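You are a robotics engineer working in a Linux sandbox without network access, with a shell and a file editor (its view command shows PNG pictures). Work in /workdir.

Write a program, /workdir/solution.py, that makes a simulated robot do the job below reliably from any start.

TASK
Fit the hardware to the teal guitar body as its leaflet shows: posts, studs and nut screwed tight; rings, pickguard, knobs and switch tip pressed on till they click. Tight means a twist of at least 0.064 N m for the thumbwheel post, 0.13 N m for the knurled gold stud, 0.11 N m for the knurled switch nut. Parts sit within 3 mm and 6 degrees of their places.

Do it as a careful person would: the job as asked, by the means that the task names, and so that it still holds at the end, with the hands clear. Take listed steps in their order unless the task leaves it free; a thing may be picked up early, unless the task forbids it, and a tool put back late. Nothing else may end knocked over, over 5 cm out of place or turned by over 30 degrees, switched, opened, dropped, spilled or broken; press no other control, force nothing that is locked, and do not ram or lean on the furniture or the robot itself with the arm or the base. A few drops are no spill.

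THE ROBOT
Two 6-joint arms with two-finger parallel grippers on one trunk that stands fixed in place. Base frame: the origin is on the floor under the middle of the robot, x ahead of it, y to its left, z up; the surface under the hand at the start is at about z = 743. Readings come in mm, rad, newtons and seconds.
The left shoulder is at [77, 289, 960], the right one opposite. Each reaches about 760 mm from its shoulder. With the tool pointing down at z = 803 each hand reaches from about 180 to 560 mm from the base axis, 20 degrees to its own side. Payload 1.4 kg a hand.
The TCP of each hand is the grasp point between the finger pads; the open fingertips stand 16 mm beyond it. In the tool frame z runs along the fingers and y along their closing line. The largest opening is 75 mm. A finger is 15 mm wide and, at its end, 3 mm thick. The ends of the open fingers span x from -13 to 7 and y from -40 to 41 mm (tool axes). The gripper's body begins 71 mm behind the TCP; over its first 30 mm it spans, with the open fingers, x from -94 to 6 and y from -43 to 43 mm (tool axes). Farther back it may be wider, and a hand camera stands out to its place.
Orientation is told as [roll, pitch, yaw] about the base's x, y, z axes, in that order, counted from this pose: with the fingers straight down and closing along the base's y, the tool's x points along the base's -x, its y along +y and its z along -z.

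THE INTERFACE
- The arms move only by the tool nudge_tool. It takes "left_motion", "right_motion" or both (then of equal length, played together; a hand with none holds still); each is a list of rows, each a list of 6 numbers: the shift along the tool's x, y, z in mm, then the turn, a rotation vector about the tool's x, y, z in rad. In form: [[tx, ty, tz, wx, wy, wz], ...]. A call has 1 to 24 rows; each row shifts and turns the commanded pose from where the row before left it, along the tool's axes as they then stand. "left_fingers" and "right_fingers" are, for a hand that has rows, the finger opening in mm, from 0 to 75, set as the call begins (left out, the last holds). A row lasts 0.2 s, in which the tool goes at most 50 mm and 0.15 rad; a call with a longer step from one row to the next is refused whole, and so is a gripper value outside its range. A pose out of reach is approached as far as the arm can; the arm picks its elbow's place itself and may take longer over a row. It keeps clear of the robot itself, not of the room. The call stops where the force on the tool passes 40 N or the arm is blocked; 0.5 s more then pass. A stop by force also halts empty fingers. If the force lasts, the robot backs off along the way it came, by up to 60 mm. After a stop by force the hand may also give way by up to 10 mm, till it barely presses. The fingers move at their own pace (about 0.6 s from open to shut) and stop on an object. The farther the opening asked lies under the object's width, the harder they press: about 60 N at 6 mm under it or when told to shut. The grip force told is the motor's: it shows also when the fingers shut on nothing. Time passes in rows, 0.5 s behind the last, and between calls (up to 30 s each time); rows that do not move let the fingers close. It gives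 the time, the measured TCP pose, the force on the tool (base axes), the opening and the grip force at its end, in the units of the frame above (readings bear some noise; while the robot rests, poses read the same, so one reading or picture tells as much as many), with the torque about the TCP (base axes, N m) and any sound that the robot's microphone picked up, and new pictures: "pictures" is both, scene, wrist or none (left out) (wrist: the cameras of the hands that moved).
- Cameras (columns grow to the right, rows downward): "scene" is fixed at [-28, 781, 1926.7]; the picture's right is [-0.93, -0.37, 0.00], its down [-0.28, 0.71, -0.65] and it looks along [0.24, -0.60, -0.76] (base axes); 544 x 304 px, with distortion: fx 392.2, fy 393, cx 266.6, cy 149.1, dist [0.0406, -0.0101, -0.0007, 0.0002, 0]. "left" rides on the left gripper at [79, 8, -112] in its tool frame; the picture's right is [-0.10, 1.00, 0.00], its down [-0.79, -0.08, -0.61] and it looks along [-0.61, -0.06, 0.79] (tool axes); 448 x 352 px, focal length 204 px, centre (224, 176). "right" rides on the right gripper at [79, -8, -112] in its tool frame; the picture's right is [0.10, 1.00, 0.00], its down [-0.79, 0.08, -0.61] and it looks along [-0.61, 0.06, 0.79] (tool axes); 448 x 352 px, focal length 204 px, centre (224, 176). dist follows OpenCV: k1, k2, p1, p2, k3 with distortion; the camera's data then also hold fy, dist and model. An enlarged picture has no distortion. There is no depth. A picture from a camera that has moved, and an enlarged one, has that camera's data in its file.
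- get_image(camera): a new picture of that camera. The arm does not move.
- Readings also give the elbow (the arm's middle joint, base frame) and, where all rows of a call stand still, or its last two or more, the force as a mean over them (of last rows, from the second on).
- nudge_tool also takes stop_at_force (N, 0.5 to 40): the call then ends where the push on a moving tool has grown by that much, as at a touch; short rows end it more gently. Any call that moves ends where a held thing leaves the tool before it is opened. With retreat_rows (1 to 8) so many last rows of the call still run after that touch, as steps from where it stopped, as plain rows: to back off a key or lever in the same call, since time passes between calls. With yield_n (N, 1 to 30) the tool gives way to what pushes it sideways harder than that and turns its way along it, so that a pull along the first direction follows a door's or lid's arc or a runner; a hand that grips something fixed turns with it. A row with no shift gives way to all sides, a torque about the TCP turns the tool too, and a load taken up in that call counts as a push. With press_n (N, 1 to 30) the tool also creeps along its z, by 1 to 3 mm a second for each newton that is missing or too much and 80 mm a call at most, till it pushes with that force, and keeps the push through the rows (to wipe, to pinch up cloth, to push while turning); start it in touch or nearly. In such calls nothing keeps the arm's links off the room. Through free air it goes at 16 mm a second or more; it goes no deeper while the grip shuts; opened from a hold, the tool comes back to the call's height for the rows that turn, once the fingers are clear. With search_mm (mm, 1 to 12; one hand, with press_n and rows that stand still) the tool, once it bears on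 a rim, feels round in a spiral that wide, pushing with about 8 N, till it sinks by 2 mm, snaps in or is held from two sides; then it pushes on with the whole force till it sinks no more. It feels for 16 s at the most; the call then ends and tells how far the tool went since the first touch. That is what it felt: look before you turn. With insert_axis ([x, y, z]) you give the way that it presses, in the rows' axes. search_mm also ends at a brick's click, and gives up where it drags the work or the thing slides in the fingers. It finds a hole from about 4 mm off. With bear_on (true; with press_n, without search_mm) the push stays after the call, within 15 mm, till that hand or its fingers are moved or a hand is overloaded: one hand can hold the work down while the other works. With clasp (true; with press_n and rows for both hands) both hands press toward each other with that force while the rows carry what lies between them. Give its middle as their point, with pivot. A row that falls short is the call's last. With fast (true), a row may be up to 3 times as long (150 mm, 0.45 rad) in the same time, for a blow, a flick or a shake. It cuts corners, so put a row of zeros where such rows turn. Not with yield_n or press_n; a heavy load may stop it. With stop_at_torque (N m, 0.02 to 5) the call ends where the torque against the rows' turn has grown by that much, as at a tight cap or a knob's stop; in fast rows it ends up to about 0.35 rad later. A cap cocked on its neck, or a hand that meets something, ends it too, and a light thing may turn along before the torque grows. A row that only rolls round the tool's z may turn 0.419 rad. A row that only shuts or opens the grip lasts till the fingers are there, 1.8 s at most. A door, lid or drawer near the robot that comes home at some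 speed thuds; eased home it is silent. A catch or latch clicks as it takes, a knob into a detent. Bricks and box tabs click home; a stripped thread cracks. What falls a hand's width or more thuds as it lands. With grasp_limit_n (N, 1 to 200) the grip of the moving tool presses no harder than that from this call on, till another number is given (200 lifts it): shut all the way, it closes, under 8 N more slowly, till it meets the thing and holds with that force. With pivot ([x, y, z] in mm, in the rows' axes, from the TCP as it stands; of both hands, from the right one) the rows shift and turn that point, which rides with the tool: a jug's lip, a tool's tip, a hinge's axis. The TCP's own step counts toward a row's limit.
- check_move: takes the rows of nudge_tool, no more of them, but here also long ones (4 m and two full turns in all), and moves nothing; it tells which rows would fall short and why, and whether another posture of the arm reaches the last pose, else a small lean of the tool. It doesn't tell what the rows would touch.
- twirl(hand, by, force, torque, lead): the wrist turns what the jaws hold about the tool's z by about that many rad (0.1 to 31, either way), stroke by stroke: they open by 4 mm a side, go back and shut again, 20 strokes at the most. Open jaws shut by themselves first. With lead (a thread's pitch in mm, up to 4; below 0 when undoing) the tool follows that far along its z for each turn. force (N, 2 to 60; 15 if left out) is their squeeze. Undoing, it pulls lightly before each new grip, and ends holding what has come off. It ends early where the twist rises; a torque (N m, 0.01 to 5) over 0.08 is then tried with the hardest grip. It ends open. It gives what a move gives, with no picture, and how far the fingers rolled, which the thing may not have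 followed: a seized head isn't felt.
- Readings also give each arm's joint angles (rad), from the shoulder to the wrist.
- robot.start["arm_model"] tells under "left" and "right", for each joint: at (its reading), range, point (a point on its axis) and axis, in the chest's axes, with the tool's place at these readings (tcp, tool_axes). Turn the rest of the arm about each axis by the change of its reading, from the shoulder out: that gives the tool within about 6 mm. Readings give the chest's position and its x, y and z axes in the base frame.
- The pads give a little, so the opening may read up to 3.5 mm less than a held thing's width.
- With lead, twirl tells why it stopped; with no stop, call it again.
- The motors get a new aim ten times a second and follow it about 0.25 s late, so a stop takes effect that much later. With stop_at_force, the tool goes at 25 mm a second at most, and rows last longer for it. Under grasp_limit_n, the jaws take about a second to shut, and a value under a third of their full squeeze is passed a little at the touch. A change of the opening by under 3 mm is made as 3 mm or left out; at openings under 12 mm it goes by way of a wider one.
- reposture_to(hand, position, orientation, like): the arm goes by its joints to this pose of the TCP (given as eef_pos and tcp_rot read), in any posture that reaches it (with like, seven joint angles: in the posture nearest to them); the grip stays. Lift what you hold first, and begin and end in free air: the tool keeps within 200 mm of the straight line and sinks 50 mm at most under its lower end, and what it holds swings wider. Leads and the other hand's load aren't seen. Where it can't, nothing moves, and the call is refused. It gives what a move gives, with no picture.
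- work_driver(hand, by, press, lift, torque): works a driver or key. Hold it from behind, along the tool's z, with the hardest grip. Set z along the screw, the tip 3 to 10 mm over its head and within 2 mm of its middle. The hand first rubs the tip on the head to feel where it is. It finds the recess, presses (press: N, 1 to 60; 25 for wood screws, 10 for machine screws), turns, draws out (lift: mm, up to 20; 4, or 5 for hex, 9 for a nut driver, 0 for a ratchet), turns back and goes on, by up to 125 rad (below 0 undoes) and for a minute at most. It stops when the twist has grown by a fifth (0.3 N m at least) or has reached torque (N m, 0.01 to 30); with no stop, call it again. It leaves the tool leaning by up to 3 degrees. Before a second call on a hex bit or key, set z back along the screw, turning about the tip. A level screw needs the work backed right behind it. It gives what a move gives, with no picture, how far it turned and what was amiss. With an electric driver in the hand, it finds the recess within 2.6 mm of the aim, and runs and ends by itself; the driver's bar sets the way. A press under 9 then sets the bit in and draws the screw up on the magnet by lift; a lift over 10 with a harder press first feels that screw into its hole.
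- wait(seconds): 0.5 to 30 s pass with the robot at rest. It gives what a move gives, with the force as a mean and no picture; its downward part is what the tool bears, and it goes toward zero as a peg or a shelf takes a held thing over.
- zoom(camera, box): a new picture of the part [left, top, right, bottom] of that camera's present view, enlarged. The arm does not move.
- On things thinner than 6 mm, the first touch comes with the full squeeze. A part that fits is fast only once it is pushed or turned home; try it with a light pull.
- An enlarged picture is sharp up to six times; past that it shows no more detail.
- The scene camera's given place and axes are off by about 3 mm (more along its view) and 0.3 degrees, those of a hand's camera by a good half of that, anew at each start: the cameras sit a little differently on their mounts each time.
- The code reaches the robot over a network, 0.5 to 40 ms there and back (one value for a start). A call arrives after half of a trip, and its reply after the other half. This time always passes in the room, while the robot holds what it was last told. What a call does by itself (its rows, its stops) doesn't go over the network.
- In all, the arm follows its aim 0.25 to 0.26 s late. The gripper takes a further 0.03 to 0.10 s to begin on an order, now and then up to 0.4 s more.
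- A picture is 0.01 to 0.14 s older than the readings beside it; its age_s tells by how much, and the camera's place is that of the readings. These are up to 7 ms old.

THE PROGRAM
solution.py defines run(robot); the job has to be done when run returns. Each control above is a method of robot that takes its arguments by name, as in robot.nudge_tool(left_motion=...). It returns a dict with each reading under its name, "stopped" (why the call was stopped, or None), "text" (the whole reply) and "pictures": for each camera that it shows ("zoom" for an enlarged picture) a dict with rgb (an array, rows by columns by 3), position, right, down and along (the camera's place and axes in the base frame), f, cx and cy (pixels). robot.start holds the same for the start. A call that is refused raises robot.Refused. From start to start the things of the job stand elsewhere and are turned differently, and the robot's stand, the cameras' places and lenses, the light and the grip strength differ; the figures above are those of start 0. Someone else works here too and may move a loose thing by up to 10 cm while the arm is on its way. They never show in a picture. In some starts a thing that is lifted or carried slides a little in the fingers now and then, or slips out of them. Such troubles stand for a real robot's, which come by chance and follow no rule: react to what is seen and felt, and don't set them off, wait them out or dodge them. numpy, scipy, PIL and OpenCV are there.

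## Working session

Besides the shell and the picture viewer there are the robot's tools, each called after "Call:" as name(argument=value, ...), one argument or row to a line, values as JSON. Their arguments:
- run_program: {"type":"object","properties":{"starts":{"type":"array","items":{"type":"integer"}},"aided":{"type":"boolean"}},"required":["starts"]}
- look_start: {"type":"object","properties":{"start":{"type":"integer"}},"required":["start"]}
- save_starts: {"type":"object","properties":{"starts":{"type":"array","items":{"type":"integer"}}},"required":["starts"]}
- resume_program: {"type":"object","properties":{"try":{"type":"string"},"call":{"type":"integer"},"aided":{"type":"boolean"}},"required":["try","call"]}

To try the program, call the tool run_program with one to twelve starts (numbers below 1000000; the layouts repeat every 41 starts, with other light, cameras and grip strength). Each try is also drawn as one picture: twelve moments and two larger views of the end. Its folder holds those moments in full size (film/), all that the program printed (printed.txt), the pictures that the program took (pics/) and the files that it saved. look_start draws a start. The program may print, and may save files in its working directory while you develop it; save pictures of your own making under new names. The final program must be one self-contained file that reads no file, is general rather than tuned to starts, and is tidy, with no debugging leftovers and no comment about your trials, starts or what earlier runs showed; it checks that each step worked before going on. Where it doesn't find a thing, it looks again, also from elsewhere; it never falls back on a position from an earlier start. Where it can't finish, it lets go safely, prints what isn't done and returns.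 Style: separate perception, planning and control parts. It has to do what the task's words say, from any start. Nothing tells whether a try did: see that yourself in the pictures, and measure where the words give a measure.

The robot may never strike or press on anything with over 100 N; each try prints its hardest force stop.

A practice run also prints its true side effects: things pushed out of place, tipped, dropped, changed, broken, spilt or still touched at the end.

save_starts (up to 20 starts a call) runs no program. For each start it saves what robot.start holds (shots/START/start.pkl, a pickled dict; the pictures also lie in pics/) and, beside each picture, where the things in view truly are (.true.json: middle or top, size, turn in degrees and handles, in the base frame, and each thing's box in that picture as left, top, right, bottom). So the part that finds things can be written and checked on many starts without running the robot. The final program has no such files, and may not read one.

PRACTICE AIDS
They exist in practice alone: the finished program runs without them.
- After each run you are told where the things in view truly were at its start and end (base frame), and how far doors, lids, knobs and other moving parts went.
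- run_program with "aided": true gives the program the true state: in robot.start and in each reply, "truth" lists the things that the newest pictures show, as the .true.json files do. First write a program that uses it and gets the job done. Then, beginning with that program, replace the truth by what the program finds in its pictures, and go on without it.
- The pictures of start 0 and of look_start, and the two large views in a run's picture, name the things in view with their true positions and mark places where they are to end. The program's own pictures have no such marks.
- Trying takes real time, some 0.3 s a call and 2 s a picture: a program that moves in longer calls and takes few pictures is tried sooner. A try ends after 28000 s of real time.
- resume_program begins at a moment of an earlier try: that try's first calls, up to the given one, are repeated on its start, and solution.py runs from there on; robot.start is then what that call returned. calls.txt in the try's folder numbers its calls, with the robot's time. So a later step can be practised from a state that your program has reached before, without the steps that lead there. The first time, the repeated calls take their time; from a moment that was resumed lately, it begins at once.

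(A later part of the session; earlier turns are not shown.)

```bash
cd /workdir && cat src/90_job.py src/70_survey.py
```

```text
# =====================================================================================================
# THE JOB: the leaflet's steps, each checked and, if need be, tried again
# =====================================================================================================

ATTEMPTS = 8


def lies_on(upper, lower):
    """Whether a loose part rests on another."""
    if upper is lower or upper.pose is None or upper.seat is not None or upper.fast or upper.middle[2] < lower.middle[2] - 2:
        return False
    outlines = [cv2.convexHull(np.float32(apply(part.pose, part.kind.shape.corners)[:, :2])) for part in (upper, lower)]
    return cv2.intersectConvexConvex(*outlines)[0] > 25 and (lean(upper.pose) > lean(lower.pose) + 0.1
                                                             or upper.middle[2] > lower.middle[2] + 2)


class Fitter:
    def __init__(self, robot):
        self.robot = Robot(robot)
        self.surveyor = Surveyor(self.robot)
        self.done, self.in_hand = 0, None

    @property
    def bench(self):
        return self.robot.bench

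    def work(self):
        self.surveyor.calibrate()
        self.surveyor.look_over()
        for kind, seat in STEPS:
            self.do_step(kind, seat)
            self.done += 1

    def do_step(self, kind, seat):
        failures = {part: 0 for part in self.bench.parts if part.kind is kind and part.seat is None}
        for attempt in range(ATTEMPTS):
            part = min(failures, key=lambda each: self.reluctance(each, seat) + 1000 * (failures[each] // 3))
            try:
                if attempt and kind is STUD:
                    self.check_tailpiece()
                return self.fit_part(part, seat)
            except Trouble as trouble:
                print(f"Trying again: {trouble}.")
                say('TROUBLE', trouble, [(f.name, f.lineno) for f in __import__('traceback').extract_tb(trouble.__traceback__)][1:])  #D
                failures[part] += 1
                self.recover()
        raise Trouble(f"a {kind.name} could not be fitted")

    def reluctance(self, part, seat):
        """Of parts that are alike, the one that is in the seat already comes first, then one that lies free and near."""
        if part.pose is None:
            return 900
        distance = length(part.middle - origin(self.bench.body @ seat))
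        return -np.inf if distance < 25 else distance + 400 * any(lies_on(other, part) for other in self.bench.parts)

    def in_seat(self, part, seat, height):
        """Whether a part is on its seat's axis, upright, and not higher over it than it should be."""
        offset, kind = inverse(self.bench.body @ seat) @ part.pose, part.kind
        askew = abs(wrap(heading(offset), 2 * np.pi / kind.folds)) * kind.shape.radius if kind.folds else 0
        room = 4 if part.fast else 2.7
        return length(offset[:2, 3]) + askew < room and -5 < offset[2, 3] < height + room and lean(offset) < 0.1

    def fit_part(self, part, seat):
        kind, bench, self.in_hand = part.kind, self.bench, part
        if part.pose is None:
            self.surveyor.look_for(part)
        if length(part.middle - origin(bench.body @ seat)) < 25:
            Hand(self.robot, self.surveyor.face(part.middle, 230), part).look(seat, 4)
        part.fast = part.fast and length((part.middle - origin(bench.body @ seat))[:2]) < 8
        if not part.fast and (kind.clicks or not self.in_seat(part, seat, kind.rest)):
            hand = self.fetch(part, seat)
            turned = hand.bring(seat)
            try:
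                hand.insert(turned)
            finally:
                part.fast = kind.clicks and hand.arm.clicked
            hand.let_go()
            hand.look(turned, 3)
        if kind is STUD and not part.fast:
            self.check_tailpiece()
            self.in_hand = part
        if kind.torque and self.in_seat(part, seat, kind.rest):
            sweep = best_sweep(self.robot.arms, bench, part, seat)
            hand, part.fast = Hand(self.robot, sweep.arm, part), True
            say('sweep', sweep.arm.side, sweep.tilt, sweep.first - sweep.last)  #D
            hand.screw(seat, sweep)
            hand.look(seat, 3)
        if not self.in_seat(part, seat, 0):
            raise Trouble(f"the {kind.name} is not seated")
        bench.set_seat(part, seat)

    def check_tailpiece(self):
        """Till a stud clamps it, the tailpiece lies on two low bushings and is easily knocked off them."""
        if not any(part.kind is STUD and part.fast for part in self.bench.parts):
            tailpiece = next(part for part in self.bench.parts if part.kind is TAILPIECE)
            self.bench.set_seat(tailpiece, None)
            self.do_step(TAILPIECE, dict(STEPS)[TAILPIECE])

    def fetch(self, part, seat):
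        """Get a part into a hand that can fit it or, with no seat given, only out of the way."""
        for other in self.bench.parts:
            if seat is not None and lies_on(other, part):
                self.fetch(other, None)
        for _ in range(7):
            move = self.approach(part, seat)
            if move is None:
                Hand(self.robot, self.robot.nearest(part.middle), part).draw_nearer()
                self.surveyor.look_for(part)
                continue
            hand = Hand(self.robot, move.arm, part)
            hand.take(move.grasp, move.width)
            if not move.last:
                hand.put_down(move.target)
            if move.last or seat is None:
                return hand
        raise Trouble(f"the {part.kind.name} does not get to its place")

    def approach(self, part, seat):
        """Plan a part's next move and go there, till what is seen from close by bears the plan out."""
        self.in_hand, before = part, None
        for _ in range(3):
            move = next_move(self.bench, self.robot.arms, part, None if seat is None else self.bench.body @ seat)
            if move is None or (before is not None and move.like(before)):
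                break
            Hand(self.robot, move.arm, part).approach(move.grasp, move.width)
            before = move
        return move

    def free_hands(self):
        """Put down or let go of whatever is held, and lift the hands clear."""
        for arm in self.robot.arms:
            hand = arm.held and Hand(self.robot, arm, arm.held)
            if hand and not hand.part.fast and not arm.empty:
                with suppress(Trouble):
                    arm.relax(3)
                    hand.lift(35)
                    hand.put_down(spare_place(self.bench, arm))
            with suppress(Trouble):
                if arm.held:
                    hand.let_go()
                elif arm.tool[2, 3] < BODY_LEVEL + 60:
                    arm.relax(3, opening=arm.opening + 8)
                    arm.glide(within_reach(arm, arm.tool, 40), 8)

    def recover(self):
        self.free_hands()
        with suppress(Trouble):
            self.surveyor.look_at_body()
            self.surveyor.check_on(self.in_hand)

    def stand_clear(self):
        self.free_hands()
        for arm in self.robot.arms:
            with suppress(Trouble):
                self.robot.park(arm)


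def run(robot):
    fitter = Fitter(robot)
    try:
        fitter.work()
        print("All the hardware is fitted.")
    except Trouble as trouble:
        print(f"Stopping: {trouble}.")
        print("Not done:", ", ".join(kind.name for kind, _ in STEPS[fitter.done:]))
    fitter.stand_clear()
# =====================================================================================================
# CONTROL 2: moving about the bench, and looking it over
# =====================================================================================================

class Robot:
    """Both arms and the bench. One arm works at a time, while the other is parked."""

    def __init__(self, robot):
        self.arms = self.left, self.right = [Arm(robot, side) for side in ("left", "right")]
        self.bench = None

    def nearest(self, place):
        return min(self.arms, key=lambda arm: length(place - arm.base))

    def travel(self, arm, goal, opening=None):
        for other in self.arms:
            if other is not arm:
                self.park(other)
        self.move(arm, goal, opening)

    def park(self, arm):
        beside_body = -310 if self.bench is None else np.clip(self.bench.body[1, 3] - 260, -480, -310)
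        pose = hand_pose([270, 450 if arm is self.left else beside_body, 980])
        if length(origin(arm.tool) - origin(pose)) > 30:
            self.move(arm, pose)

    def move(self, arm, goal, opening=None):
        if arm.adrift:
            arm.synchronise()
        relief = Relief(np.full(GRID_SIZE, BODY_LEVEL)) if self.bench is None else self.bench.relief(arm.held)
        load = np.zeros((0, 3)) if arm.held is None else apply(arm.grip, arm.held.kind.shape.corners)
        widest = max(arm.opening, opening or 0)
        arm.follow(route(arm, goal, relief, load, widest, 30 if arm.held is None else 22), opening, rest=2)
        arm.synchronise()


class Surveyor:
    """Finds the body, the errors of the arms and the parts."""

    CALIBRATION_VIEWS = [(0, 0, 290, 0, 0.1), (40, 40, 190, -1.4, 0), (-40, -50, 190, -0.7, 0.4),
                         (-40, 40, 180, 0, -0.2), (30, -30, 250, 0.7, 0.4), (0, 30, 190, 1.4, 0)]

    def __init__(self, robot):
        self.robot = robot
        self.views = {arm: [] for arm in robot.arms}

    def note_view(self, arm, sighting, picture):
        self.views[arm].append((arm.links, inverse(sighting.pose) @ picture.camera))
        body, errors = fit_arms(self.views)
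        for each in errors:
            each.errors = errors[each]
        return body

    def first_sight(self):
        for arm, eye in ((self.robot.right, (250, -170, 1110)), (self.robot.left, (250, 60, 1110)),
                         (self.robot.right, (350, -220, 1130))):
            self.robot.travel(arm, viewpoint(arm, np.array(eye), 0, 0.05))
            picture = arm.picture()
            sighting = find_body(picture)
            if sighting.support > 0.55:
                return self.note_view(arm, sighting, picture)
        raise Trouble("the guitar body is not to be seen")

    def calibrate(self):
        for arm in self.robot.arms:
            arm.mount = fit_mount(arm.picture_of(apply(arm.tool, fingers_shape(75).edges[:, :3]), 6), arm.mount, arm.opening)
        body = self.first_sight()
        for arm, along in ((self.robot.right, -20), (self.robot.left, -130)):
            for x, y, distance, roll, tilt in self.CALIBRATION_VIEWS:
                middle = apply(body, [along + x, y, 0])
                yaw = np.arctan2(*(middle - arm.base)[1::-1]) + roll
                eye = apply(hand_pose(middle, yaw, tilt), distance * VIEWING_LINE)
                self.robot.travel(arm, viewpoint(arm, eye, yaw, tilt))
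                picture = arm.picture((VIEW[0] / 2, 0), 1.3)
                sighting = match_body(body, picture, 40)
                if sighting.support < 0.55:
                    sighting = find_body(picture)
                say(arm.side, 'cal', sighting.support, origin(sighting.pose) - origin(body))  #D
                if sighting.support > 0.55:
                    body = self.note_view(arm, sighting, picture)
            if len(self.views[arm]) < 3:
                raise Trouble(f"the {arm.side} camera does not see the body")
        self.robot.bench = Bench(body)

    def overview(self, relief=None):
        """Pictures of the table on both sides of the body."""
        robot, bench = self.robot, self.robot.bench
        x, y = bench.body[:2, 3]
        pictures = []
        for arm, *eye, yaw, tilt in [(robot.left, x, y + 230, 1.5, 0.1), (robot.left, x - 20, y + 420, 0, 0.25),
                                     (robot.left, x, y + 600, -1.5, 0.1), (robot.left, 200, y + 420, 0, 0),
                                     (robot.right, x, y - 130, -1.5, 0.1), (robot.right, x - 20, y - 300, 0, 0.25),
                                     (robot.right, 200, y - 300, 0, 0)]:
            robot.travel(arm, viewpoint(arm, np.r_[eye, bench.table + 350], yaw, tilt, relief), 75)
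            pictures.append(arm.panorama())
            keep('survey', pictures[-1], G=bench.body, side=arm.side)  #D
        return pictures

    def look_over(self):
        pictures = self.overview()
        self.robot.bench.take_stock(pictures)
        self.robot.bench.chart(pictures)

    def face(self, place, distance, roll=0.0):
        """Bring the nearer camera to where it has a place well in view; return its arm."""
        arm = self.robot.nearest(place)
        self.robot.travel(arm, facing(arm, place, distance, roll, self.robot.bench.relief()), 75)
        return arm

    def look_at_body(self):
        bench = self.robot.bench
        picture = self.face(apply(bench.body, -30 * X), 330).picture()
        sighting = match_body(bench.body, picture, 40)
        if sighting.support < 0.45:
            sighting = find_body(picture)
        say('body again', sighting.support, six(inverse(bench.body) @ sighting.pose))  #D
        if sighting.support > 0.45:
            bench.move_body(upright(sighting.pose))

    def check_on(self, part):
        """See whether a part is still where it was; if it is not, look for it."""
        if part.pose is not None:
            with suppress(Trouble):
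                return sight_part(self.face(part.middle, 230), self.robot.bench, part, 18, least=0.55)
            self.robot.bench.doubts.append((part.kind, part.middle))
        self.look_for(part)

    def look_for(self, part):
        """Find a part again: first round the place where it was, from several sides, then all over the bench."""
        bench, pictures = self.robot.bench, []
        place, part.pose = None if part.pose is None else np.r_[part.middle[:2], bench.table], None
        for distance, roll, least in () if place is None else ((330, 0, 0.7), (400, 1.3, 0.65), (400, -1.3, 0.6)):
            with suppress(Trouble):
                pictures.append(self.face(place, distance, roll).panorama())
                keep('again', pictures[-1], G=bench.body)  #D
                bench.take_stock(pictures, least, on_body=True)
            if part.pose is not None:
                return
        pictures += self.overview(bench.relief())
        for each in bench.parts:
            if each.seat is None and not each.fast:
                each.pose = None
        bench.take_stock(pictures, on_body=True)
        if part.pose is None:
            raise Trouble(f"a {part.kind.name} is nowhere to be seen")
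```

```bash
cd /workdir && cat src/37_parts.py src/40_bench.py
```

```text
# =====================================================================================================
# PERCEPTION 3: finding the parts
# =====================================================================================================

# For each colour, its range in redness, blueness and brightness (logarithms, against the table's green).
COLOUR_RANGES = np.array([
    [(-0.08, 0.08), (-0.14, 0.09), (-1.5, 0.6)], [(0.20, 0.37), (-0.17, 0.07), (-0.3, 2)],
    [(0.33, 0.53), (-2.0, -0.42), (-1.3, 2)], [(0.54, 2.0), (-2.0, -0.35), (-1.3, 2)],
    [(0.15, 0.34), (0.04, 0.30), (-4, -0.45)], [(0.15, 0.33), (0.05, 0.30), (-0.1, 2)],
    [(-3, -0.12), (0.10, 2), (-2, 2)]], np.float32)
COLOUR_BLUR = np.array([0.05, 0.08, 0.25], np.float32)


class Palette:
    """Tells colours apart in one picture, whose cast and exposure it takes from the green table."""

    def __init__(self, picture):
        shades = self.shades(picture.pyramid[2].reshape(-1, 3))
        green = (np.abs(shades[:, :2] + [0.2, 0.24]) < [0.11, 0.15]).all(1)
        usual = np.array([-0.18, -0.23, np.log(125)], np.float32)
        self.green = np.median(shades[green], axis=0) if green.mean() > 0.06 else usual

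    @staticmethod
    def shades(rgb):
        return np.concatenate([chroma(rgb), np.log(np.float32(rgb[..., 1:2]) + 8)], -1)

    def __call__(self, rgb):
        """How well each pixel goes with each colour, from 0 to 1."""
        shades = (self.shades(rgb) - self.green)[..., None, :]
        beyond = (shades - np.clip(shades, COLOUR_RANGES[..., 0], COLOUR_RANGES[..., 1])) / COLOUR_BLUR
        likeness = np.exp(-(beyond ** 2).sum(-1))
        likeness[..., CREAM] = np.maximum(likeness[..., CREAM], 0.8 * (rgb[..., :2].min(-1) > 235))
        return likeness


class Find:
    """A part as seen in a picture; form tells how well its edges agree, merit how well both edges and colours do."""

    def __init__(self, kind, sighting, picture, palette, screens=()):
        self.kind, self.pose, self.support = kind, sighting.pose, sighting.support
        self.middle = apply(self.pose, kind.shape.middle)
        spots, colours = kind.shape.patches_from(self.pose, picture.eye, [*screens, *picture.hand])
        shown = picture.shows(spots)
        share = sighting.seen / max(kind.shape.outline_from(self.pose, picture.eye)[2].sum(), 1)
        self.hue = 0.6
        if shown.sum() > 2:
            likeness = palette(sample(picture.smooth, picture.project(spots[shown])))
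            self.hue = likeness[np.arange(len(likeness)), colours[shown]].mean()
        self.form = self.support * min(0.5 + share / 1.6, 1)
        self.merit = self.form * (0.55 + 0.45 * min(self.hue / 0.8, 1))
        self.evidence = sighting.evidence(picture.eye)


def resting(kind, place, yaw=0.0, tipped=0.0):
    """The pose of a part that rests on a level surface, its middle over a place on it."""
    pose = turn(Z * yaw) @ turn(Y * tipped)
    return shift(place - np.r_[apply(pose, kind.shape.middle)[:2], apply(pose, kind.shape.corners)[:, 2].min()]) @ pose


def locate(kind, guesses, picture, palette, reach, loose, screens=(), tries=1):
    """The best fit of a part from guesses that may be off by reach (mm) across the view."""
    shape = kind.shape
    middle = apply(guesses[0], shape.middle)
    if picture.depth(middle) < 40:
        return Find(kind, Sighting(guesses[0]), picture, palette)
    grain = 0.35 + shape.radius / 55
    coarse, fine = (picture.toward(middle, shape.radius + reach + 4, per_px) for per_px in (grain, grain / 2))
    field, colours = EdgeField(coarse, 1), palette(coarse.rgb)
    slid = sorted((field.slide(shape, guess, screens, reach, colours) for guess in guesses), key=lambda s: -s[0])
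    finds = []
    for _, guess in slid[:tries]:
        sighting = fit(shape, guess, [fine], screens, loose, (6, 3, 2))
        if picture.f / picture.depth(middle) > 2.5 / grain:
            sharp = fit(shape, sighting.pose, [picture], screens, loose, (4, 3), anchor=guess)
            sighting.pose = sharp.pose
        finds.append(Find(kind, sighting, picture, palette, screens))
    return max(finds, key=lambda find: find.merit)


def variations(kind, pose, yaws=(), leans=()):
    """A pose, and others turned about the vertical or leaning all ways."""
    middle = apply(pose, kind.shape.middle)
    turns = [Z * yaw * sign for yaw in yaws for sign in (-1, 1) if kind.folds or lean(pose) > 0.2]
    turns += [np.r_[way, 0] for angle in leans for way in circle(angle, sides=8)]
    return [pose] + [turn_about(middle, vector) @ pose for vector in turns]


def clearly_better(find, other):
    return find.evidence > other.evidence + 0.12 * abs(other.evidence) + 2


def at_rest(find, picture, level, screens, tipped):
    """The best fit, in the direction of a find, of the same part resting on a level, tipped by an angle."""
    kind = find.kind
    rise = apply(resting(kind, 0 * Z, 0, tipped), kind.shape.middle)[2]
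    place = picture.on_level(picture.project(find.middle), level + rise) - Z * rise
    count = 2 if kind.folds and tipped else 20 if 0 < tipped < 3 else 1
    yaws = np.arctan2(-find.pose[0, 1], find.pose[1, 1]) + np.arange(count) * 2 * np.pi / count
    guesses = [resting(kind, place, yaw, tipped) for yaw in yaws]
    return locate(kind, guesses, picture, Palette(picture), 10, (3, 0.1 if tipped else (0.015, 0.015, 0.1)), screens, 2)


def best_attitude(find, picture, level, screens):
    """A part is taken to rest on the level, and much as it was found, unless the picture clearly tells otherwise."""
    angles = sorted([0, *find.kind.lying], key=lambda tipped: abs(tipped - lean(find.pose)))
    usual, *others = [at_rest(find, picture, level, screens, tipped) for tipped in angles]
    say('  attitude', [(round(lean(r.pose), 1), round(r.support, 2), round(max(r.evidence, -999))) for r in (find, usual, *others)])  #D
    for rival in (max(others, key=lambda each: each.evidence, default=usual), find):
        usual = rival if clearly_better(rival, usual) else usual
    return usual


def stencil(kind, pose, per_px):
    """A part's shadow from above as a filter that answers 1 to its colour within and none around."""
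    size = 2 * int((kind.shape.radius + 8) / per_px) + 1
    mask = np.zeros((size, size), np.uint8)
    for solid in kind.shape.solids:
        corners = apply(pose, solid.corners)[:, :2] * [1, -1] / per_px + size // 2
        cv2.fillConvexPoly(mask, cv2.convexHull(np.int32(corners.round())), 1)
    rim = cv2.dilate(mask, None, iterations=3) - cv2.dilate(mask, None)
    return np.float32(mask / mask.sum() - 0.7 * rim / rim.sum())


def likely_places(kind, view, paint, allowed, level, tipped):
    """Poses at which the view from above has a patch of paint with a part's outline."""
    per_px = (view.eye[2] - level) / view.f
    steps = 1 if not (kind.folds or tipped) else 12 if not kind.folds else 32
    yaws = (np.arange(steps) * 2 * np.pi / steps)[:steps // (kind.folds or 1)]
    scores = np.array([cv2.filter2D(paint, -1, stencil(kind, resting(kind, 0 * Z, yaw, tipped), per_px)) for yaw in yaws])
    best, poses = np.float32(scores.max(0) * allowed), []
    rise = apply(resting(kind, 0 * Z, 0, tipped), kind.shape.middle)[2] * 1.2
    while len(poses) < 6:
        _, score, _, (column, row) = cv2.minMaxLoc(best)
        if score < 0.27:
            break
        place = view.on_level([column + 0.5, row + 0.5], level + rise) - Z * rise
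        poses.append(resting(kind, place, yaws[scores[:, row, column].argmax()], tipped))
        cv2.circle(best, (column, row), int(0.75 * kind.shape.radius / per_px + 3), 0, -1)
    return poses


def search(kinds, picture, level, wanted, screens=(), toppled=False):
    """All that looks like one of these parts on a level; wanted tells for places on it whether to look there."""
    palette = Palette(picture)
    corners = np.clip(picture.on_level([(0, 0), (1, 0), (0, 1), (1, 1)] * picture.size, level), [100, -900, 0], [950, 900, 2e3])
    view = picture.from_above((corners.min(0) + corners.max(0)) / 2, np.ptp(corners, axis=0)[:2] / 2 + 10, 2.0)
    colours = palette(view.rgb)
    allowed = view.filled & wanted(view.on_level(np.dstack(np.meshgrid(*map(np.arange, view.size))), level))
    strange = (1 - colours[..., [GREEN, TEAL]].max(-1)) * view.without(screens)
    finds = []
    for kind in kinds:
        paint = np.float32(np.maximum(colours[..., kind.colours].max(-1), 0.8 * toppled * strange) * view.filled)
        for tipped in [0, *kind.lying] if toppled else [0]:
            for pose in likely_places(kind, view, paint, allowed, level, tipped):
                guesses = variations(kind, pose, (0.06, 0.12, 0.2) if kind.folds else (0.25, 0.5, np.pi / 2, np.pi),
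                                     (0.3, 0.6) if toppled and not tipped else ())
                if kind is PICKGUARD:
                    guesses += [shift(unit(picture.eye - origin(pose)) * 15) @ guess for guess in guesses]
                finds.append(locate(kind, guesses, picture, palette, 5 + kind.shape.radius / 6,
                                    ((6, 6, 2), 0.2 if toppled else (0.015, 0.015, 0.2)), screens, 1 + toppled))
    return [find for find in finds if find.merit > 0.45]
# =====================================================================================================
# PERCEPTION 4: what lies where on the bench, and how high things stand there
# =====================================================================================================

CELL, GRID_CORNER, GRID_SIZE = 2.0, np.array([-60.0, -860.0]), np.array([500, 880])
GRID = GRID_CORNER + CELL * np.dstack(np.meshgrid(*map(np.arange, GRID_SIZE), indexing="ij"))
RACK_HEIGHT, CLUTTER_HEIGHT, TALL = 13.5, 28.0, 600.0
RACK_GAP, RACK_BASE = oblong(50, 90), 6.0     # between the two ribs on which the pickguard lies
STAND_SLOPE = 2.0     # the leaflets' stands, behind the body and to its left, lean back
MAT = oblong(470, 340, x=-38)
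TRUNK_FRONT, TRUNK_TOP = 105.0, 930.0


def cells(points):
    index = np.clip(np.rint((points[..., :2] - GRID_CORNER) / CELL), 0, GRID_SIZE - 1).astype(np.int32)
    return index[..., 0], index[..., 1]


def disc(radius):
    return cv2.getStructuringElement(cv2.MORPH_ELLIPSE, (2 * round(radius / CELL) + 1,) * 2)


def laid_on(pose, outline):
    return apply(pose, np.c_[outline, np.zeros(len(outline))])


def footprint(outline):
    return cv2.fillPoly(np.zeros(GRID_SIZE, np.uint8), [np.stack(cells(outline)[::-1], 1)], 1) > 0


def grown(mask, radius):
    return cv2.distanceTransform(np.uint8(~mask), cv2.DIST_L2, 5) * CELL <= radius


def shrunk(mask, radius):
    return ~grown(~mask, radius)


class Relief:
    """Heights on the grid."""

    def __init__(self, heights, solids=()):
        heights = np.float32(heights).copy()
        for solid in solids:
            corners = np.stack(cells(solid.corners)[::-1], 1)
            low, high = corners.min(0), corners.max(0) + 1
            window = heights[low[1]:high[1], low[0]:high[0]]
            top = cv2.fillConvexPoly(np.zeros_like(window), cv2.convexHull(corners - low), solid.corners[:, 2].max())
            np.maximum(window, top, out=window)
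        self.maps = {0: heights}

    def widened(self, margin):
        if margin not in self.maps:
            self.maps[margin] = cv2.dilate(self.maps[0], disc(margin))
        return self.maps[margin]

    def clearance(self, points, margin):
        """How high a set of points is over everything within a margin of them."""
        return (points[..., 2] - self.widened(margin)[cells(points)]).min(-1)


class Part:
    """One piece of hardware. It has no pose while it is not known where it is, and a seat once it is fitted."""

    def __init__(self, kind, pose=None):
        self.kind, self.pose, self.seat = kind, pose, None
        self.fast = False    # clicked on or in its thread: not to be pulled at
        self.misses = []     # the grasps that have failed on it as it lies

    @property
    def middle(self):
        return apply(self.pose, self.kind.shape.middle)

    @property
    def solids(self):
        return [] if self.pose is None else self.kind.shape.placed(self.pose)


def overlap(a, b):
    """Whether two parts or finds cannot both be where they seem to be."""
    small, large = sorted((a, b), key=lambda thing: thing.kind.shape.radius)
    if large.kind is RING and small.kind.shape.radius < 25:
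        return False
    outline = cv2.convexHull(np.float32(apply(large.pose, large.kind.shape.corners)[:, :2]))[:, 0]
    return inside(outline, small.middle) > -2


def assign(parts, finds, least):
    """Give parts the poses of the finds that suit them best, taken all together."""
    places = []
    for find in sorted(finds, key=lambda f: -f.merit - 0.003 * f.kind.shape.radius):
        place = next((place for place in places if overlap(place[0], find)), None)
        if place is None:
            places.append([find])
        elif find.kind.shape.radius > 0.6 * place[0].kind.shape.radius:
            place.append(find)
    options = [[[find for find in place if find.kind is part.kind] for place in places] for part in parts]
    scores = np.array([[sum(w * find.merit for w, find in zip((1, 0.1), fitting)) for fitting in row] for row in options])
    for row, column in zip(*linear_sum_assignment(np.maximum(scores.reshape(len(parts), -1), least), maximize=True)):
        if scores[row, column] > least:
            parts[row].pose = options[row][column][0].pose
            say('  assigned', parts[row].kind.name, scores[row, column], parts[row].middle, lean(parts[row].pose))  #D


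class Bench:
    """All that is known of the workplace."""

    def __init__(self, body):
        self.body, self.table = body, body[2, 3] - BODY_HEIGHT
        self.parts = [Part(kind) for kind, _ in STEPS]
        self.doubts = []    # kinds, and places where they were thought to be and then not seen
        self.green, self.covered = np.zeros((2, *GRID_SIZE), bool)
        self.ground = np.full(GRID_SIZE, self.table + CLUTTER_HEIGHT)
        self.remodel()

    @property
    def missing(self):
        return [part for part in self.parts if part.pose is None]

    def solids(self, without=None):
        return [solid for part in self.parts if part is not without for solid in part.solids]

    def around(self, part, place, radius=70):
        """The solids near a place, other than a part's own."""
        solids = self.solids(part) + BODY.placed(self.body) + [BODY_SLAB.moved(self.body)]
        return [solid for solid in solids if length(solid.middle - place) < radius + solid.radius]

    def beside(self, part):
        """The solids near a part that rise above its foot."""
        foot = apply(part.pose, part.kind.shape.corners)[:, 2].min()
        return [s for s in self.around(part, part.middle, part.kind.shape.radius + 12) if s.corners[:, 2].max() > foot + 2.5]

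    def body_top(self):
        return footprint(laid_on(self.body, body_rim()))

    def level_at(self, place):
        """The height of the body's top or, beside it, of the table."""
        x, y, _ = apply(inverse(self.body), place)
        return self.body[2, 3] if inside(BODY_RIM, (x, y)) > 0 else self.table

    def move_body(self, pose):
        self.body = pose
        for part in self.parts:
            if part.seat is not None:
                part.pose = pose @ part.seat

    def set_seat(self, part, seat):
        part.seat = seat
        self.move_body(self.body)
        self.remodel()

    def remodel(self):
        """A fitted part that is fast is a landmark on the body; one with some play only hides what is behind it."""
        self.guitar = Shape().add(BODY, np.eye(4))
        for part in self.parts:
            if part.seat is not None and part.fast:
                self.guitar.add(part.kind.shape, part.seat)
            elif part.seat is not None:
                self.guitar.solids += part.kind.shape.placed(part.seat)

    def take_stock(self, pictures, least=0.5, on_body=False):
        """Look for the missing parts: first standing as they should, then lying any way."""
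        top = self.body_top()
        areas = [(self.table, ~top & (GRID[..., 0] > 150) & (GRID[..., 0] < 830))] + [(self.body[2, 3], top)] * on_body
        finds = []
        for toppled, enough in ((False, 0.72), (True, least)):
            kinds = list(dict.fromkeys(part.kind for part in self.missing))
            if not kinds:
                return
            for picture, (level, area) in product(pictures, areas):
                for find in search(kinds, picture, level, lambda points, area=area: area[cells(points)], self.solids(), toppled):
                    find.merit -= 0.08 * sum(kind is find.kind and length(place - find.middle) < 15 for kind, place in self.doubts)
                    finds.append(find)
            assign(self.missing, [find for find in finds if self.is_news(find)], enough)

    def is_news(self, find):
        """Whether a find is more than another view of a part that is known."""
        for part in self.parts:
            if part.pose is not None and (overlap(find, part) or (part.seat is not None and length(find.middle - part.middle) < 20)):
                on_top = find.middle[2] > part.middle[2] + 4 and find.kind.shape.radius < part.kind.shape.radius / 2
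                if not (on_top and find.merit > 0.65):
                    return False
        return True

    def chart(self, pictures):
        """Work out the heights of everything but the guitar and its parts, from where the table is not bare."""
        points = np.dstack([GRID, np.full(GRID_SIZE, self.table)])
        for picture in pictures:
            pixels = np.clip(picture.project(points), -1e4, 1e4) / 4
            seen = picture.shows(points) & (sample(picture.clear, pixels) > 0.5)
            green = sample(np.float32(Palette(picture)(picture.pyramid[2])[..., GREEN]), pixels) > 0.3
            self.green |= seen & green
            self.covered |= seen & ~green & (sample(picture.clear_of(self.solids()), pixels) > 0.5)
        mat = footprint(laid_on(self.body, MAT))
        bare = grown(shrunk(self.green, 4), 4) | mat
        tall = grown(shrunk(~bare, 48), 64) & ~bare
        near, far = cells(np.array([[150, 0], [340, 0]]))[0]
        table_begins = near + (~tall[near:far]).argmax(0)
        before_table = (np.arange(GRID_SIZE[0])[:, None] < table_begins) & (~tall[near:far]).any(0)
        things = grown(shrunk(self.covered & ~bare & ~tall, 3), 3)
        _, labels, boxes, _ = cv2.connectedComponentsWithStats(np.uint8(grown(things, 10)))
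        heights = np.where(boxes[:, 2:4].max(1) * CELL > 160, RACK_HEIGHT, CLUTTER_HEIGHT)[labels]
        set_back = GRID[..., 0] - np.maximum.accumulate(np.where(tall, -TALL, GRID[..., 0]))
        leaning = np.where(GRID[..., 1] > self.body[1, 3] - 250, np.minimum(CLUTTER_HEIGHT + STAND_SLOPE * set_back, TALL), TALL)
        self.ground = self.table + np.select([before_table, tall, things], [0, leaning, heights], 0)

    def relief(self, without=None):
        heights = self.ground.copy()
        if without is not None and without.kind is PICKGUARD:
            gap = footprint(laid_on(without.pose, RACK_GAP))
            heights[gap] = np.minimum(heights[gap], self.table + RACK_BASE)
        heights[self.body_top()] = self.body[2, 3]
        heights = np.maximum(heights, np.where(GRID[..., 0] < TRUNK_FRONT, TRUNK_TOP, 0))
        return Relief(heights, BODY.placed(self.body) + self.solids(without))

    def free_spots(self, part):
        """Places, some way apart, on the table or the body's top where a part can be put down with room round it."""
        heights = self.relief(part).widened(0)
        top = self.body_top() & ~footprint(laid_on(self.body, oblong(330, 96, x=5)))
        flat = (self.green & (heights < self.table + 0.5)) | (shrunk(top, 4) & (heights < self.body[2, 3] + 0.5))
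        room = cv2.distanceTransform(np.uint8(flat), cv2.DIST_L2, 5) * CELL - part.kind.shape.radius
        room = np.where((GRID[..., 0] < 620) & (np.abs(GRID[..., 1]) < 620), np.minimum(room, 30), 0)
        spots = []
        while room.max() > 6:
            cell = np.unravel_index(room.argmax(), room.shape)
            spots.append(np.r_[GRID[cell], heights[cell]])
            cv2.circle(room, (int(cell[1]), int(cell[0])), int(55 / CELL), 0, -1)
        return spots
```

```bash
cd /workdir && cat src/20_models.py src/15_kinematics.py src/00_head.py
```

```text
# =====================================================================================================
# THE THINGS: each part has its origin in the middle of its foot and its z up, as it is fitted
# =====================================================================================================

GREEN, CREAM, GOLD, AMBER, BLACK, STEEL, TEAL = range(7)

# The body's frame: on its top, in the middle pickup cavity; x toward the neck.
POST_HOLES = [(-102, 37), (-102, -37)]
STUD_HOLES = [(-150, 41), (-150, -41)]
CAVITIES = [(-56, 0), (0, 0), (56, 0)]
GUARD_PINS = [(-6, -71), (66, -71)]
TONE_POTS = [(-126, -80), (-174, -98)]
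VOLUME_POTS = [(-74, -98), (-120, -126)]
SWITCH = (116, 84)
BINDING = 3.3    # the width of the cream strip along the rim
BODY_RIM = [(161.0, 29.6), (151.5, 32.7), (144.0, 36.4), (142.5, 45.9), (151.7, 57.1), (165.5, 64.6), (171.3, 75.4),
            (169.7, 93.6), (156.1, 108.9), (129.6, 119.2), (100.2, 121.4), (79.0, 116.5), (55.6, 105.9), (31.5, 97.8),
            (10.6, 97.7), (-17.5, 107.4), (-50.9, 130.8), (-82.6, 145.5), (-117.8, 150.0), (-156.1, 142.3),
            (-191.1, 119.8), (-214.4, 86.9), (-228.1, 42.7), (-231.0, 0.0), (-228.3, -43.3), (-216.9, -83.8),
            (-194.6, -119.4), (-164.7, -141.5), (-125.0, -151.9), (-89.3, -149.1), (-57.9, -136.5), (-27.9, -114.0),
            (-4.4, -101.8), (17.6, -99.1), (40.0, -103.1), (59.2, -111.4), (77.9, -118.4), (100.1, -120.7),
            (119.3, -114.9), (128.9, -98.8), (125.5, -82.5), (112.9, -66.7), (108.2, -55.2), (116.7, -40.6),
            (135.1, -33.6), (152.1, -32.9), (160.1, -30.2)]


def body_rim():
    along = np.r_[0, np.cumsum(np.linalg.norm(np.diff(BODY_RIM, axis=0), axis=1))]
    return CubicSpline(along, BODY_RIM)(np.linspace(0, along[-1], 500))


def body_shape():
    rim = body_rim()
    s = Shape(1.5).mark(rim, 0, closed=False, brighter=1)
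    s.mark((rim + BINDING * unit(np.gradient(rim, axis=0) @ [[0, 1], [-1, 0]]))[::2], 0, closed=False, brighter=-1)
    s.mark(np.array([(160, 27.4), (88.1, 27.4), (88.1, -27.4), (160, -27.4)]), 0, closed=False)
    for place in CAVITIES:
        s.mark(oblong(37.9, 69.9, 2.1, *place), 0)
    for place in POST_HOLES:
        s.mark(circle(6.1, *place), 0.4).mark(circle(3.15, *place), 0.4)
    for place in STUD_HOLES:
        s.lathe([(5.95, 0), (5.95, 3.05)], None, *place).mark(circle(3.9, *place), 3.05)
    for place in GUARD_PINS:
        s.lathe([(5.05, 0), (5.05, 6.0)], None, *place)
        s.lathe([(1.95, 6.0), (1.95, 11.0), (1.0, 12.0)], None, *place)
    for place in TONE_POTS + VOLUME_POTS:
        s.loft(circle(6.6, *place, 6, np.pi / 6), [(0, 0), (0, 3.0)])
        s.lathe([(2.9, 3.0), (2.9, 12.9), (2.0, 14.0)], None, *place)
    s.lathe([(5.96, 0), (5.96, 8.2), (5.0, 10.1)], None, *SWITCH)
    return s.lathe([(2.0, 10.1), (2.0, 27.1), (1.0, 28.1)], None, *SWITCH)


def post_shape():
    s = Shape().lathe([(1.95, 0), (2.95, 1.05), (2.95, 9.0)]).lathe([(8.58, 9.0), (8.58, 17.0)])
    return s.lathe([(2.0, 17.0), (2.0, 28.8), (1.0, 30.0)]).paint(circle(5, sides=12), 17, STEEL)


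def stud_shape():
    s = Shape().lathe([(2.5, 0), (3.45, 0.95), (3.45, 16.0)], GOLD)
    s.lathe([(9.62, 16.0), (9.62, 24.0), (6.2, 25.2), (1, 26.0)], GOLD)
    return s.paint(circle(4, sides=12), 26, GOLD)


def knob_shape(colour):
    s = Shape().lathe([(12.5, 0), (12.5, 13.9), (10.95, 15.45)], colour).mark(circle(7.1), 15.7)
    return s.paint(circle(9, sides=12), 15.45, colour).paint(circle(4, sides=8), 15.7, STEEL)


def washer_shape(radius, bore, height, colour):
    s = Shape().lathe([(radius, 0), (radius, height)]).mark(circle(bore), height).mark(circle(bore), 0, -1)
    return s.paint(circle((radius + bore) / 2, sides=16), height, colour)


def nut_shape():
    return washer_shape(9.62, 6.45, 7.05, STEEL)


def plate_shape():
    return washer_shape(17, 6.36, 3.0, CREAM)


def tip_shape():
    s = Shape().lathe([(5.22, 0), (5.22, 14.7), (4.65, 16.9), (3.0, 18.7)], CREAM)
    return s.paint(circle(1, sides=4), 18.7, CREAM)


def tailpiece_shape():
    s = Shape().loft(oblong(17.2, 60.0, 2), [(0, 0), (0, 11.5), (0.3, 12.7), (1.1, 13.6), (2.4, 14.0)], GOLD)
    for y in (-41, 41):
        s.lathe([(11, 0), (11, 6.8)], None, 0, y).mark(circle(6.6, 0, y), 6.8).paint(circle(9, 0, y, 6), 6.8, GOLD)
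    return s.paint([(0, y) for y in range(-24, 25, 6)], 14.0, GOLD)


def bridge_shape():
    s = Shape().loft(oblong(14.1, 88.1, 6.9), [(0, 0), (0, 9.0)])
    for y in (-37, 37):
        s.mark(circle(2.65, 0, y, 24), 9.0).paint(circle(5, 0, y, 6), 9.0, STEEL)
    for y in 5.2 * np.arange(-5, 6, 2):
        s.loft(oblong(7.7, 8.6, y=y), [(0, 9.0), (0, 9.3)]).block(oblong(3, 8.6, y=y), 9.0, 11.5).paint((0, y), 12, GOLD)
    return s


def humbucker_shape(colour):
    s = Shape(1.5).loft(oblong(36.9, 68.9, 3.0), [(0, 0), (0, 2.0)])
    if colour == STEEL:
        s.loft(oblong(36.9, 68.85, 2.6), [(0, 3.2), (0, 20.5), (0.3, 21.5), (1.0, 22.2), (2.1, 22.5)])
    else:
        s.loft(oblong(35.0, 67.0, 6.0), [(0, 2.0), (0, 20.0)], BLACK)
        for x in (-9.5, 9.5):
            s.loft(oblong(18.16, 69.1, 8.2, x), [(0, 20.0), (0, 22.6)])
    for x in (-9.4, 9.4):
        for k in range(-5, 6, 2):
            s.mark(circle(2.46, x, k * 5.08, 12), 23)
        s.paint([(x, k * 5.08) for k in range(-4, 5, 2)] * 2, 22.6, colour)
    return s


def ring_shape():
    s = Shape(1.5).loft(oblong(46.15, 90.1, 3.1), [(0, 0), (0, 8.0)], solid=False)
    s.loft(oblong(38.3, 70.25, 2.0)[::-1], [(0, 0), (0, 8.0)], solid=False)
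    for sign in (-1, 1):
        s.block(oblong(4, 86, x=21 * sign), 0, 8.0).block(oblong(42, 10, y=40 * sign), 0, 8.0)
        s.paint([(21 * sign, y) for y in range(-30, 31, 12)] + [(x, 40 * sign) for x in (-10, 0, 10)], 8.0, CREAM)
    return s


def pickguard_shape():
    rim = np.array([(-59.97, -15.97), (-57.25, -18.66), (-34.76, -22.26), (44.15, -14.19), (47.04, -11.46),
                    (60.13, 8.33), (56.92, 18.42), (53.84, 20.48), (-55.86, 20.19), (-58.34, 17.09)])
    s = Shape(1.5).mark(rim, 2.7).block(rim, 0, 2.7)
    for x in (-36, 36):
        s.mark(circle(2.35, x, 0, 24), 2.7)
    return s.paint([(x, y) for x in range(-48, 50, 19) for y in (-8, 12)], 2.7, CREAM)


def finger_solids(sign):
    levels = [(16.3, -4.8, 5, 1.8), (10, -11.5, 5, 3.1), (-12, -37, 5.8, 6.9), (-38, -72, 6.5, 18), (-56, -78, 7, 22)]
    rings = [[(x, y * sign, z) for x in (back, front) for y in (0, thick)] for z, back, front, thick in levels]
    return [Solid(sum(rings[:3], [])), Solid(sum(rings[2:], []))]


FINGERS = {sign: finger_solids(sign) for sign in (-1, 1)}
PALM = Solid([(x, y, z) for x in (-94, 8) for y in (-46, 46) for z in (-101, -54)])


def hand_solids(tool, opening):
    return [s.moved(tool @ shift(0, sign * opening / 2, 0)) for sign in FINGERS for s in FINGERS[sign]] + [PALM.moved(tool)]


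def fingers_shape(opening):
    """The outline of both fingers as the hand's own camera sees it."""
    outline = np.array([(6.5, 18.2, -38), (5.8, 7.85, -11.64), (5.2, 4.8, 7), (5.2, 3.9, 12.5), (5.2, 0.66, 16.3),
                        (-4.35, 0.22, 16.3), (-16.76, 0.22, 2.65), (-23, 0.66, 0), (-37, 1.98, -12)])
    s = Shape(0.7)
    for sign in (-1, 1):
        points = (outline + Y * opening / 2) * [1, sign, 1]
        s.lines(points[:-1], points[1:], -Z, -Z, 1)
    return s


def camera_mount(sign):
    mount = shift(79.1, 7.8 * sign, -112.2)
    right, along = unit([-0.0975 * sign, 0.9952, 0]), unit([-0.609, -0.05966 * sign, 0.791])
    mount[:3, :3] = np.column_stack([right, np.cross(along, right), along])
    return mount


BODY = body_shape()
BODY_SLAB = Solid([(x, y, z) for x in (-220, 160) for y in (-100, 100) for z in (-40, -0.8)])
BODY_HEIGHT = 45.0     # of its top over the table
BODY_LEVEL = 785.0     # of its top, roughly


class Kind:
    """A kind of part, how it can lie and be held, and how it is made fast.

    folds: its rotational symmetry, 0 if round. grips: (x, y, yaw of the hand, width between the fingers);
    pinches: makeshift grips, only for moving it about. floor: the lowest the fingers may reach on it.
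    entries: the heights over its seat at which it has to find its way into or over something.
    rest: the height at which it stays till it is pressed or screwed. torque (N m) is for screwed parts.
    lying: the turns about its y with which it can rest on a table, the handiest first.
    hooks: the places by which it is drawn along.
    """

    def __init__(self, name, shape, folds, grips, floor, entries, rest=0.0, clicks=False, torque=0.0,
                 pinches=(), lying=(), hooks=((0, 0),)):
        self.name, self.shape, self.folds, self.grips, self.floor = name, shape, folds, grips, floor
        self.entries, self.rest, self.clicks, self.torque = entries, rest, clicks, torque
        self.pinches = list(pinches) or [(-0.16 * grips[0][3], *grips[0][1:])] * (not folds)
        self.lying, self.hooks = np.radians(lying), np.c_[hooks, np.full(len(hooks), shape.middle[2])]
        self.colours = sorted(set(shape.patches[:, 6].astype(int)))


def across(width, *places, askew=(0,)):
    return [(0, y, np.pi / 2 + yaw, width) for y in places for yaw in askew]


def around(width):
    return [(0, 0, 0, width)]


def guard_grips(*askew):
    return [(x, 0.6 + 0.052 * x, 0.052 + way + yaw, 38.9 - 0.104 * x + 16 * abs(yaw))
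            for x in (0, -19, 19) for way in (0, np.pi) for yaw in askew]


POST = Kind("thumbwheel post", post_shape(), 0, around(17.2), 10.0, [9.0], 3.0, torque=0.064, lying=[90, 118, 58])
STUD = Kind("gold stud", stud_shape(), 0, around(19.2), 19.0, [12.2], 6.0, torque=0.13, lying=[90, 70, 180])
NUT = Kind("switch nut", nut_shape(), 0, around(19.2), 1.5, [25.2, 7.1], 5.0, torque=0.11, lying=[90])
TAILPIECE = Kind("tailpiece", tailpiece_shape(), 2, across(17.2, 0, -14, 14), 1.5, [3.1], lying=[90, 180],
                 pinches=across(22, -41, 41, askew=(-0.7, -0.35, 0, 0.35, 0.7)), hooks=[(0, -22), (0, 22)])
BRIDGE = Kind("bridge", bridge_shape(), 2, across(14.1, 0, -16, 16), 1.8, [13.0], lying=[90, 180],
              pinches=across(18, -34, 34, askew=(-0.4, 0, 0.4)), hooks=[(0, -18), (0, 18)])
HUMBUCKERS = [Kind(f"{name} humbucker", humbucker_shape(colour), 2, across(37, 0, -14, 14) + around(69), 13.5, [12.0],
                   lying=[90, 180]) for name, colour in (("black", BLACK), ("silver", STEEL), ("cream", CREAM))]
RING = Kind("pickup ring", ring_shape(), 2, across(46.1, 0, -12, 12), 1.8, [11.1], 1.25, clicks=True,
            pinches=across(46.1, -30, 30) + [(0, 40 * side, 0, 10) for side in (-1, 1)]
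            + [(21 * side, y, np.pi / 2, 4) for side in (-1, 1) for y in (-18, 0)],
            hooks=[(0, -40), (0, 40), (-21, 0), (21, 0)])
PICKGUARD = Kind("pickguard", pickguard_shape(), 1, guard_grips(0), -3.2, [6.0], 1.25, clicks=True,
                 pinches=guard_grips(-0.35, 0.35), hooks=[(-30, 0), (30, 0)])
TONE_KNOB, VOLUME_KNOB = (Kind(f"{name} knob", knob_shape(colour), 0, around(25), 3.0, [11.0], 1.25, clicks=True,
                               lying=[90, 180]) for name, colour in (("black", BLACK), ("amber", AMBER)))
PLATE = Kind("switch plate", plate_shape(), 0, around(34), 0.0, [28.2, 9.5])
TIP = Kind("switch tip", tip_shape(), 0, around(10.5), 4.0, [12.0], 4.5, clicks=True, lying=[90])

# The leaflet's steps: what goes where, as the seated part's pose in the body's frame.
STEPS = [(kind, shift(*place, height)) for kind, places, height in [
    (POST, POST_HOLES, -8.6), (TAILPIECE, [np.mean(STUD_HOLES, 0)], 0), (STUD, STUD_HOLES, -9.2),
    (BRIDGE, [np.mean(POST_HOLES, 0)], 8.4), *[(kind, [place], -12) for kind, place in zip(HUMBUCKERS, CAVITIES)],
    (RING, CAVITIES, 0), (PICKGUARD, [np.mean(GUARD_PINS, 0)], 6), (TONE_KNOB, TONE_POTS, 3),
    (VOLUME_KNOB, VOLUME_POTS, 3), (PLATE, [SWITCH], 0), (NUT, [SWITCH], 3), (TIP, [SWITCH], 16)] for place in places]
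# =====================================================================================================
# KINEMATICS: six angles (azimuth, shoulder, elbow, wrist pitch, wrist yaw, roll), alike for both arms
# =====================================================================================================

LINKS = np.array([(0, 0, 0), (20, 0, 0), (0, 0, 264), (-60, 0, 245), (0, 0, 73.9), (0, 0, 0), (44, 0, 166.5)])
AXES = np.array([Z, Y, Y, Y, -X, -Z])
RANGES = np.array([(-2.5, 2.5), (-1.535, 2.059), (0.25, 3.054), (-1.535, 1.535), (-1.535, 1.535), (-2.059, 2.059)])
USUAL_ANGLES = np.array([0, 0.7, 1.5, 0.9, 0, 0])
DOWN = np.diag([-1.0, 1.0, -1.0, 1.0])


def joint_frames(base, angles):
    """The frames of the six joints and of the tool, for one set of angles or an array of them."""
    angles = np.asarray(angles, float)
    frame, frames = shift(base), []
    for k, axis in enumerate(AXES):
        cross = np.zeros((4, 4))
        cross[:3, :3] = np.cross(np.eye(3), axis)
        angle = angles[..., k, None, None]
        frame = frame @ shift(LINKS[k]) @ (np.eye(4) + np.sin(angle) * cross + (1 - np.cos(angle)) * (cross @ cross))
        frames.append(frame)
    return frames + [frame @ shift(LINKS[-1])]


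def forward(base, angles):
    return joint_frames(base, angles)[-1]


def jacobian_at(base, angles, point):
    """How a point that rides on the tool shifts, and how the tool turns, with each joint."""
    frames = joint_frames(base, angles)[:-1]
    axes = np.array([frame[:3, :3] @ axis for frame, axis in zip(frames, AXES)])
    return np.vstack([np.cross(axes, point - np.array([origin(frame) for frame in frames])).T, axes.T])


def backward(base, tools):
    """The angles for one tool pose or an array of them, elbow up; not numbers where it is too far."""
    wrist = tools[..., :3, 3] - tools[..., :3, :3] @ LINKS[-1] - base
    azimuth = np.arctan2(wrist[..., 1], wrist[..., 0])
    out = np.stack([np.cos(azimuth), np.sin(azimuth), 0 * azimuth], -1)
    side = np.einsum("...i,...ij->...j", np.cross(Z, out), tools[..., :3, :3])
    pitch = np.arctan2((out * tools[..., :3, 2]).sum(-1), tools[..., 2, 2]) % (2 * np.pi)
    far = (out * wrist).sum(-1) - LINKS[1, 0] - LINKS[4, 2] * np.sin(pitch)
    high = wrist[..., 2] - LINKS[4, 2] * np.cos(pitch)
    upper, fore = length(LINKS[2]), length(LINKS[3])
    with np.errstate(invalid="ignore"):
        bend = np.arccos((far ** 2 + high ** 2 - upper ** 2 - fore ** 2) / (2 * upper * fore))
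    shoulder = np.arctan2(far, high) - np.arctan2(fore * np.sin(bend), upper + fore * np.cos(bend))
    elbow = bend - np.arctan2(LINKS[3, 0], LINKS[3, 2])
    return np.stack([azimuth, shoulder, elbow, pitch - shoulder - elbow, np.arcsin(np.clip(side[..., 2], -1, 1)),
                     np.arctan2(-side[..., 0], side[..., 1])], -1)


def leeway(angles):
    """How far the angles are from the nearest joint limit; negative beyond it."""
    return np.nan_to_num(np.minimum(angles - RANGES[:, 0], RANGES[:, 1] - angles).min(-1), nan=-1.0)


def hand_pose(point, yaw=0.0, tilt=0.0):
    """Fingers down with the camera behind them; tilt swings the fingers away from the camera's side."""
    return shift(point) @ turn(Z * yaw) @ turn(-Y * tilt) @ DOWN
"""Fit the hardware to the teal guitar body, in the order of its leaflet."""

from contextlib import suppress
from functools import cache, cached_property
from itertools import product

import cv2
import numpy as np
from scipy.interpolate import CubicSpline
from scipy.optimize import least_squares, linear_sum_assignment
from scipy.spatial import ConvexHull
from scipy.spatial.distance import cdist
from scipy.spatial.transform import Rotation


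class Trouble(Exception):
    """A step did not go as planned."""


class Lost(Trouble):
    """A part is not where it was thought to be."""
```

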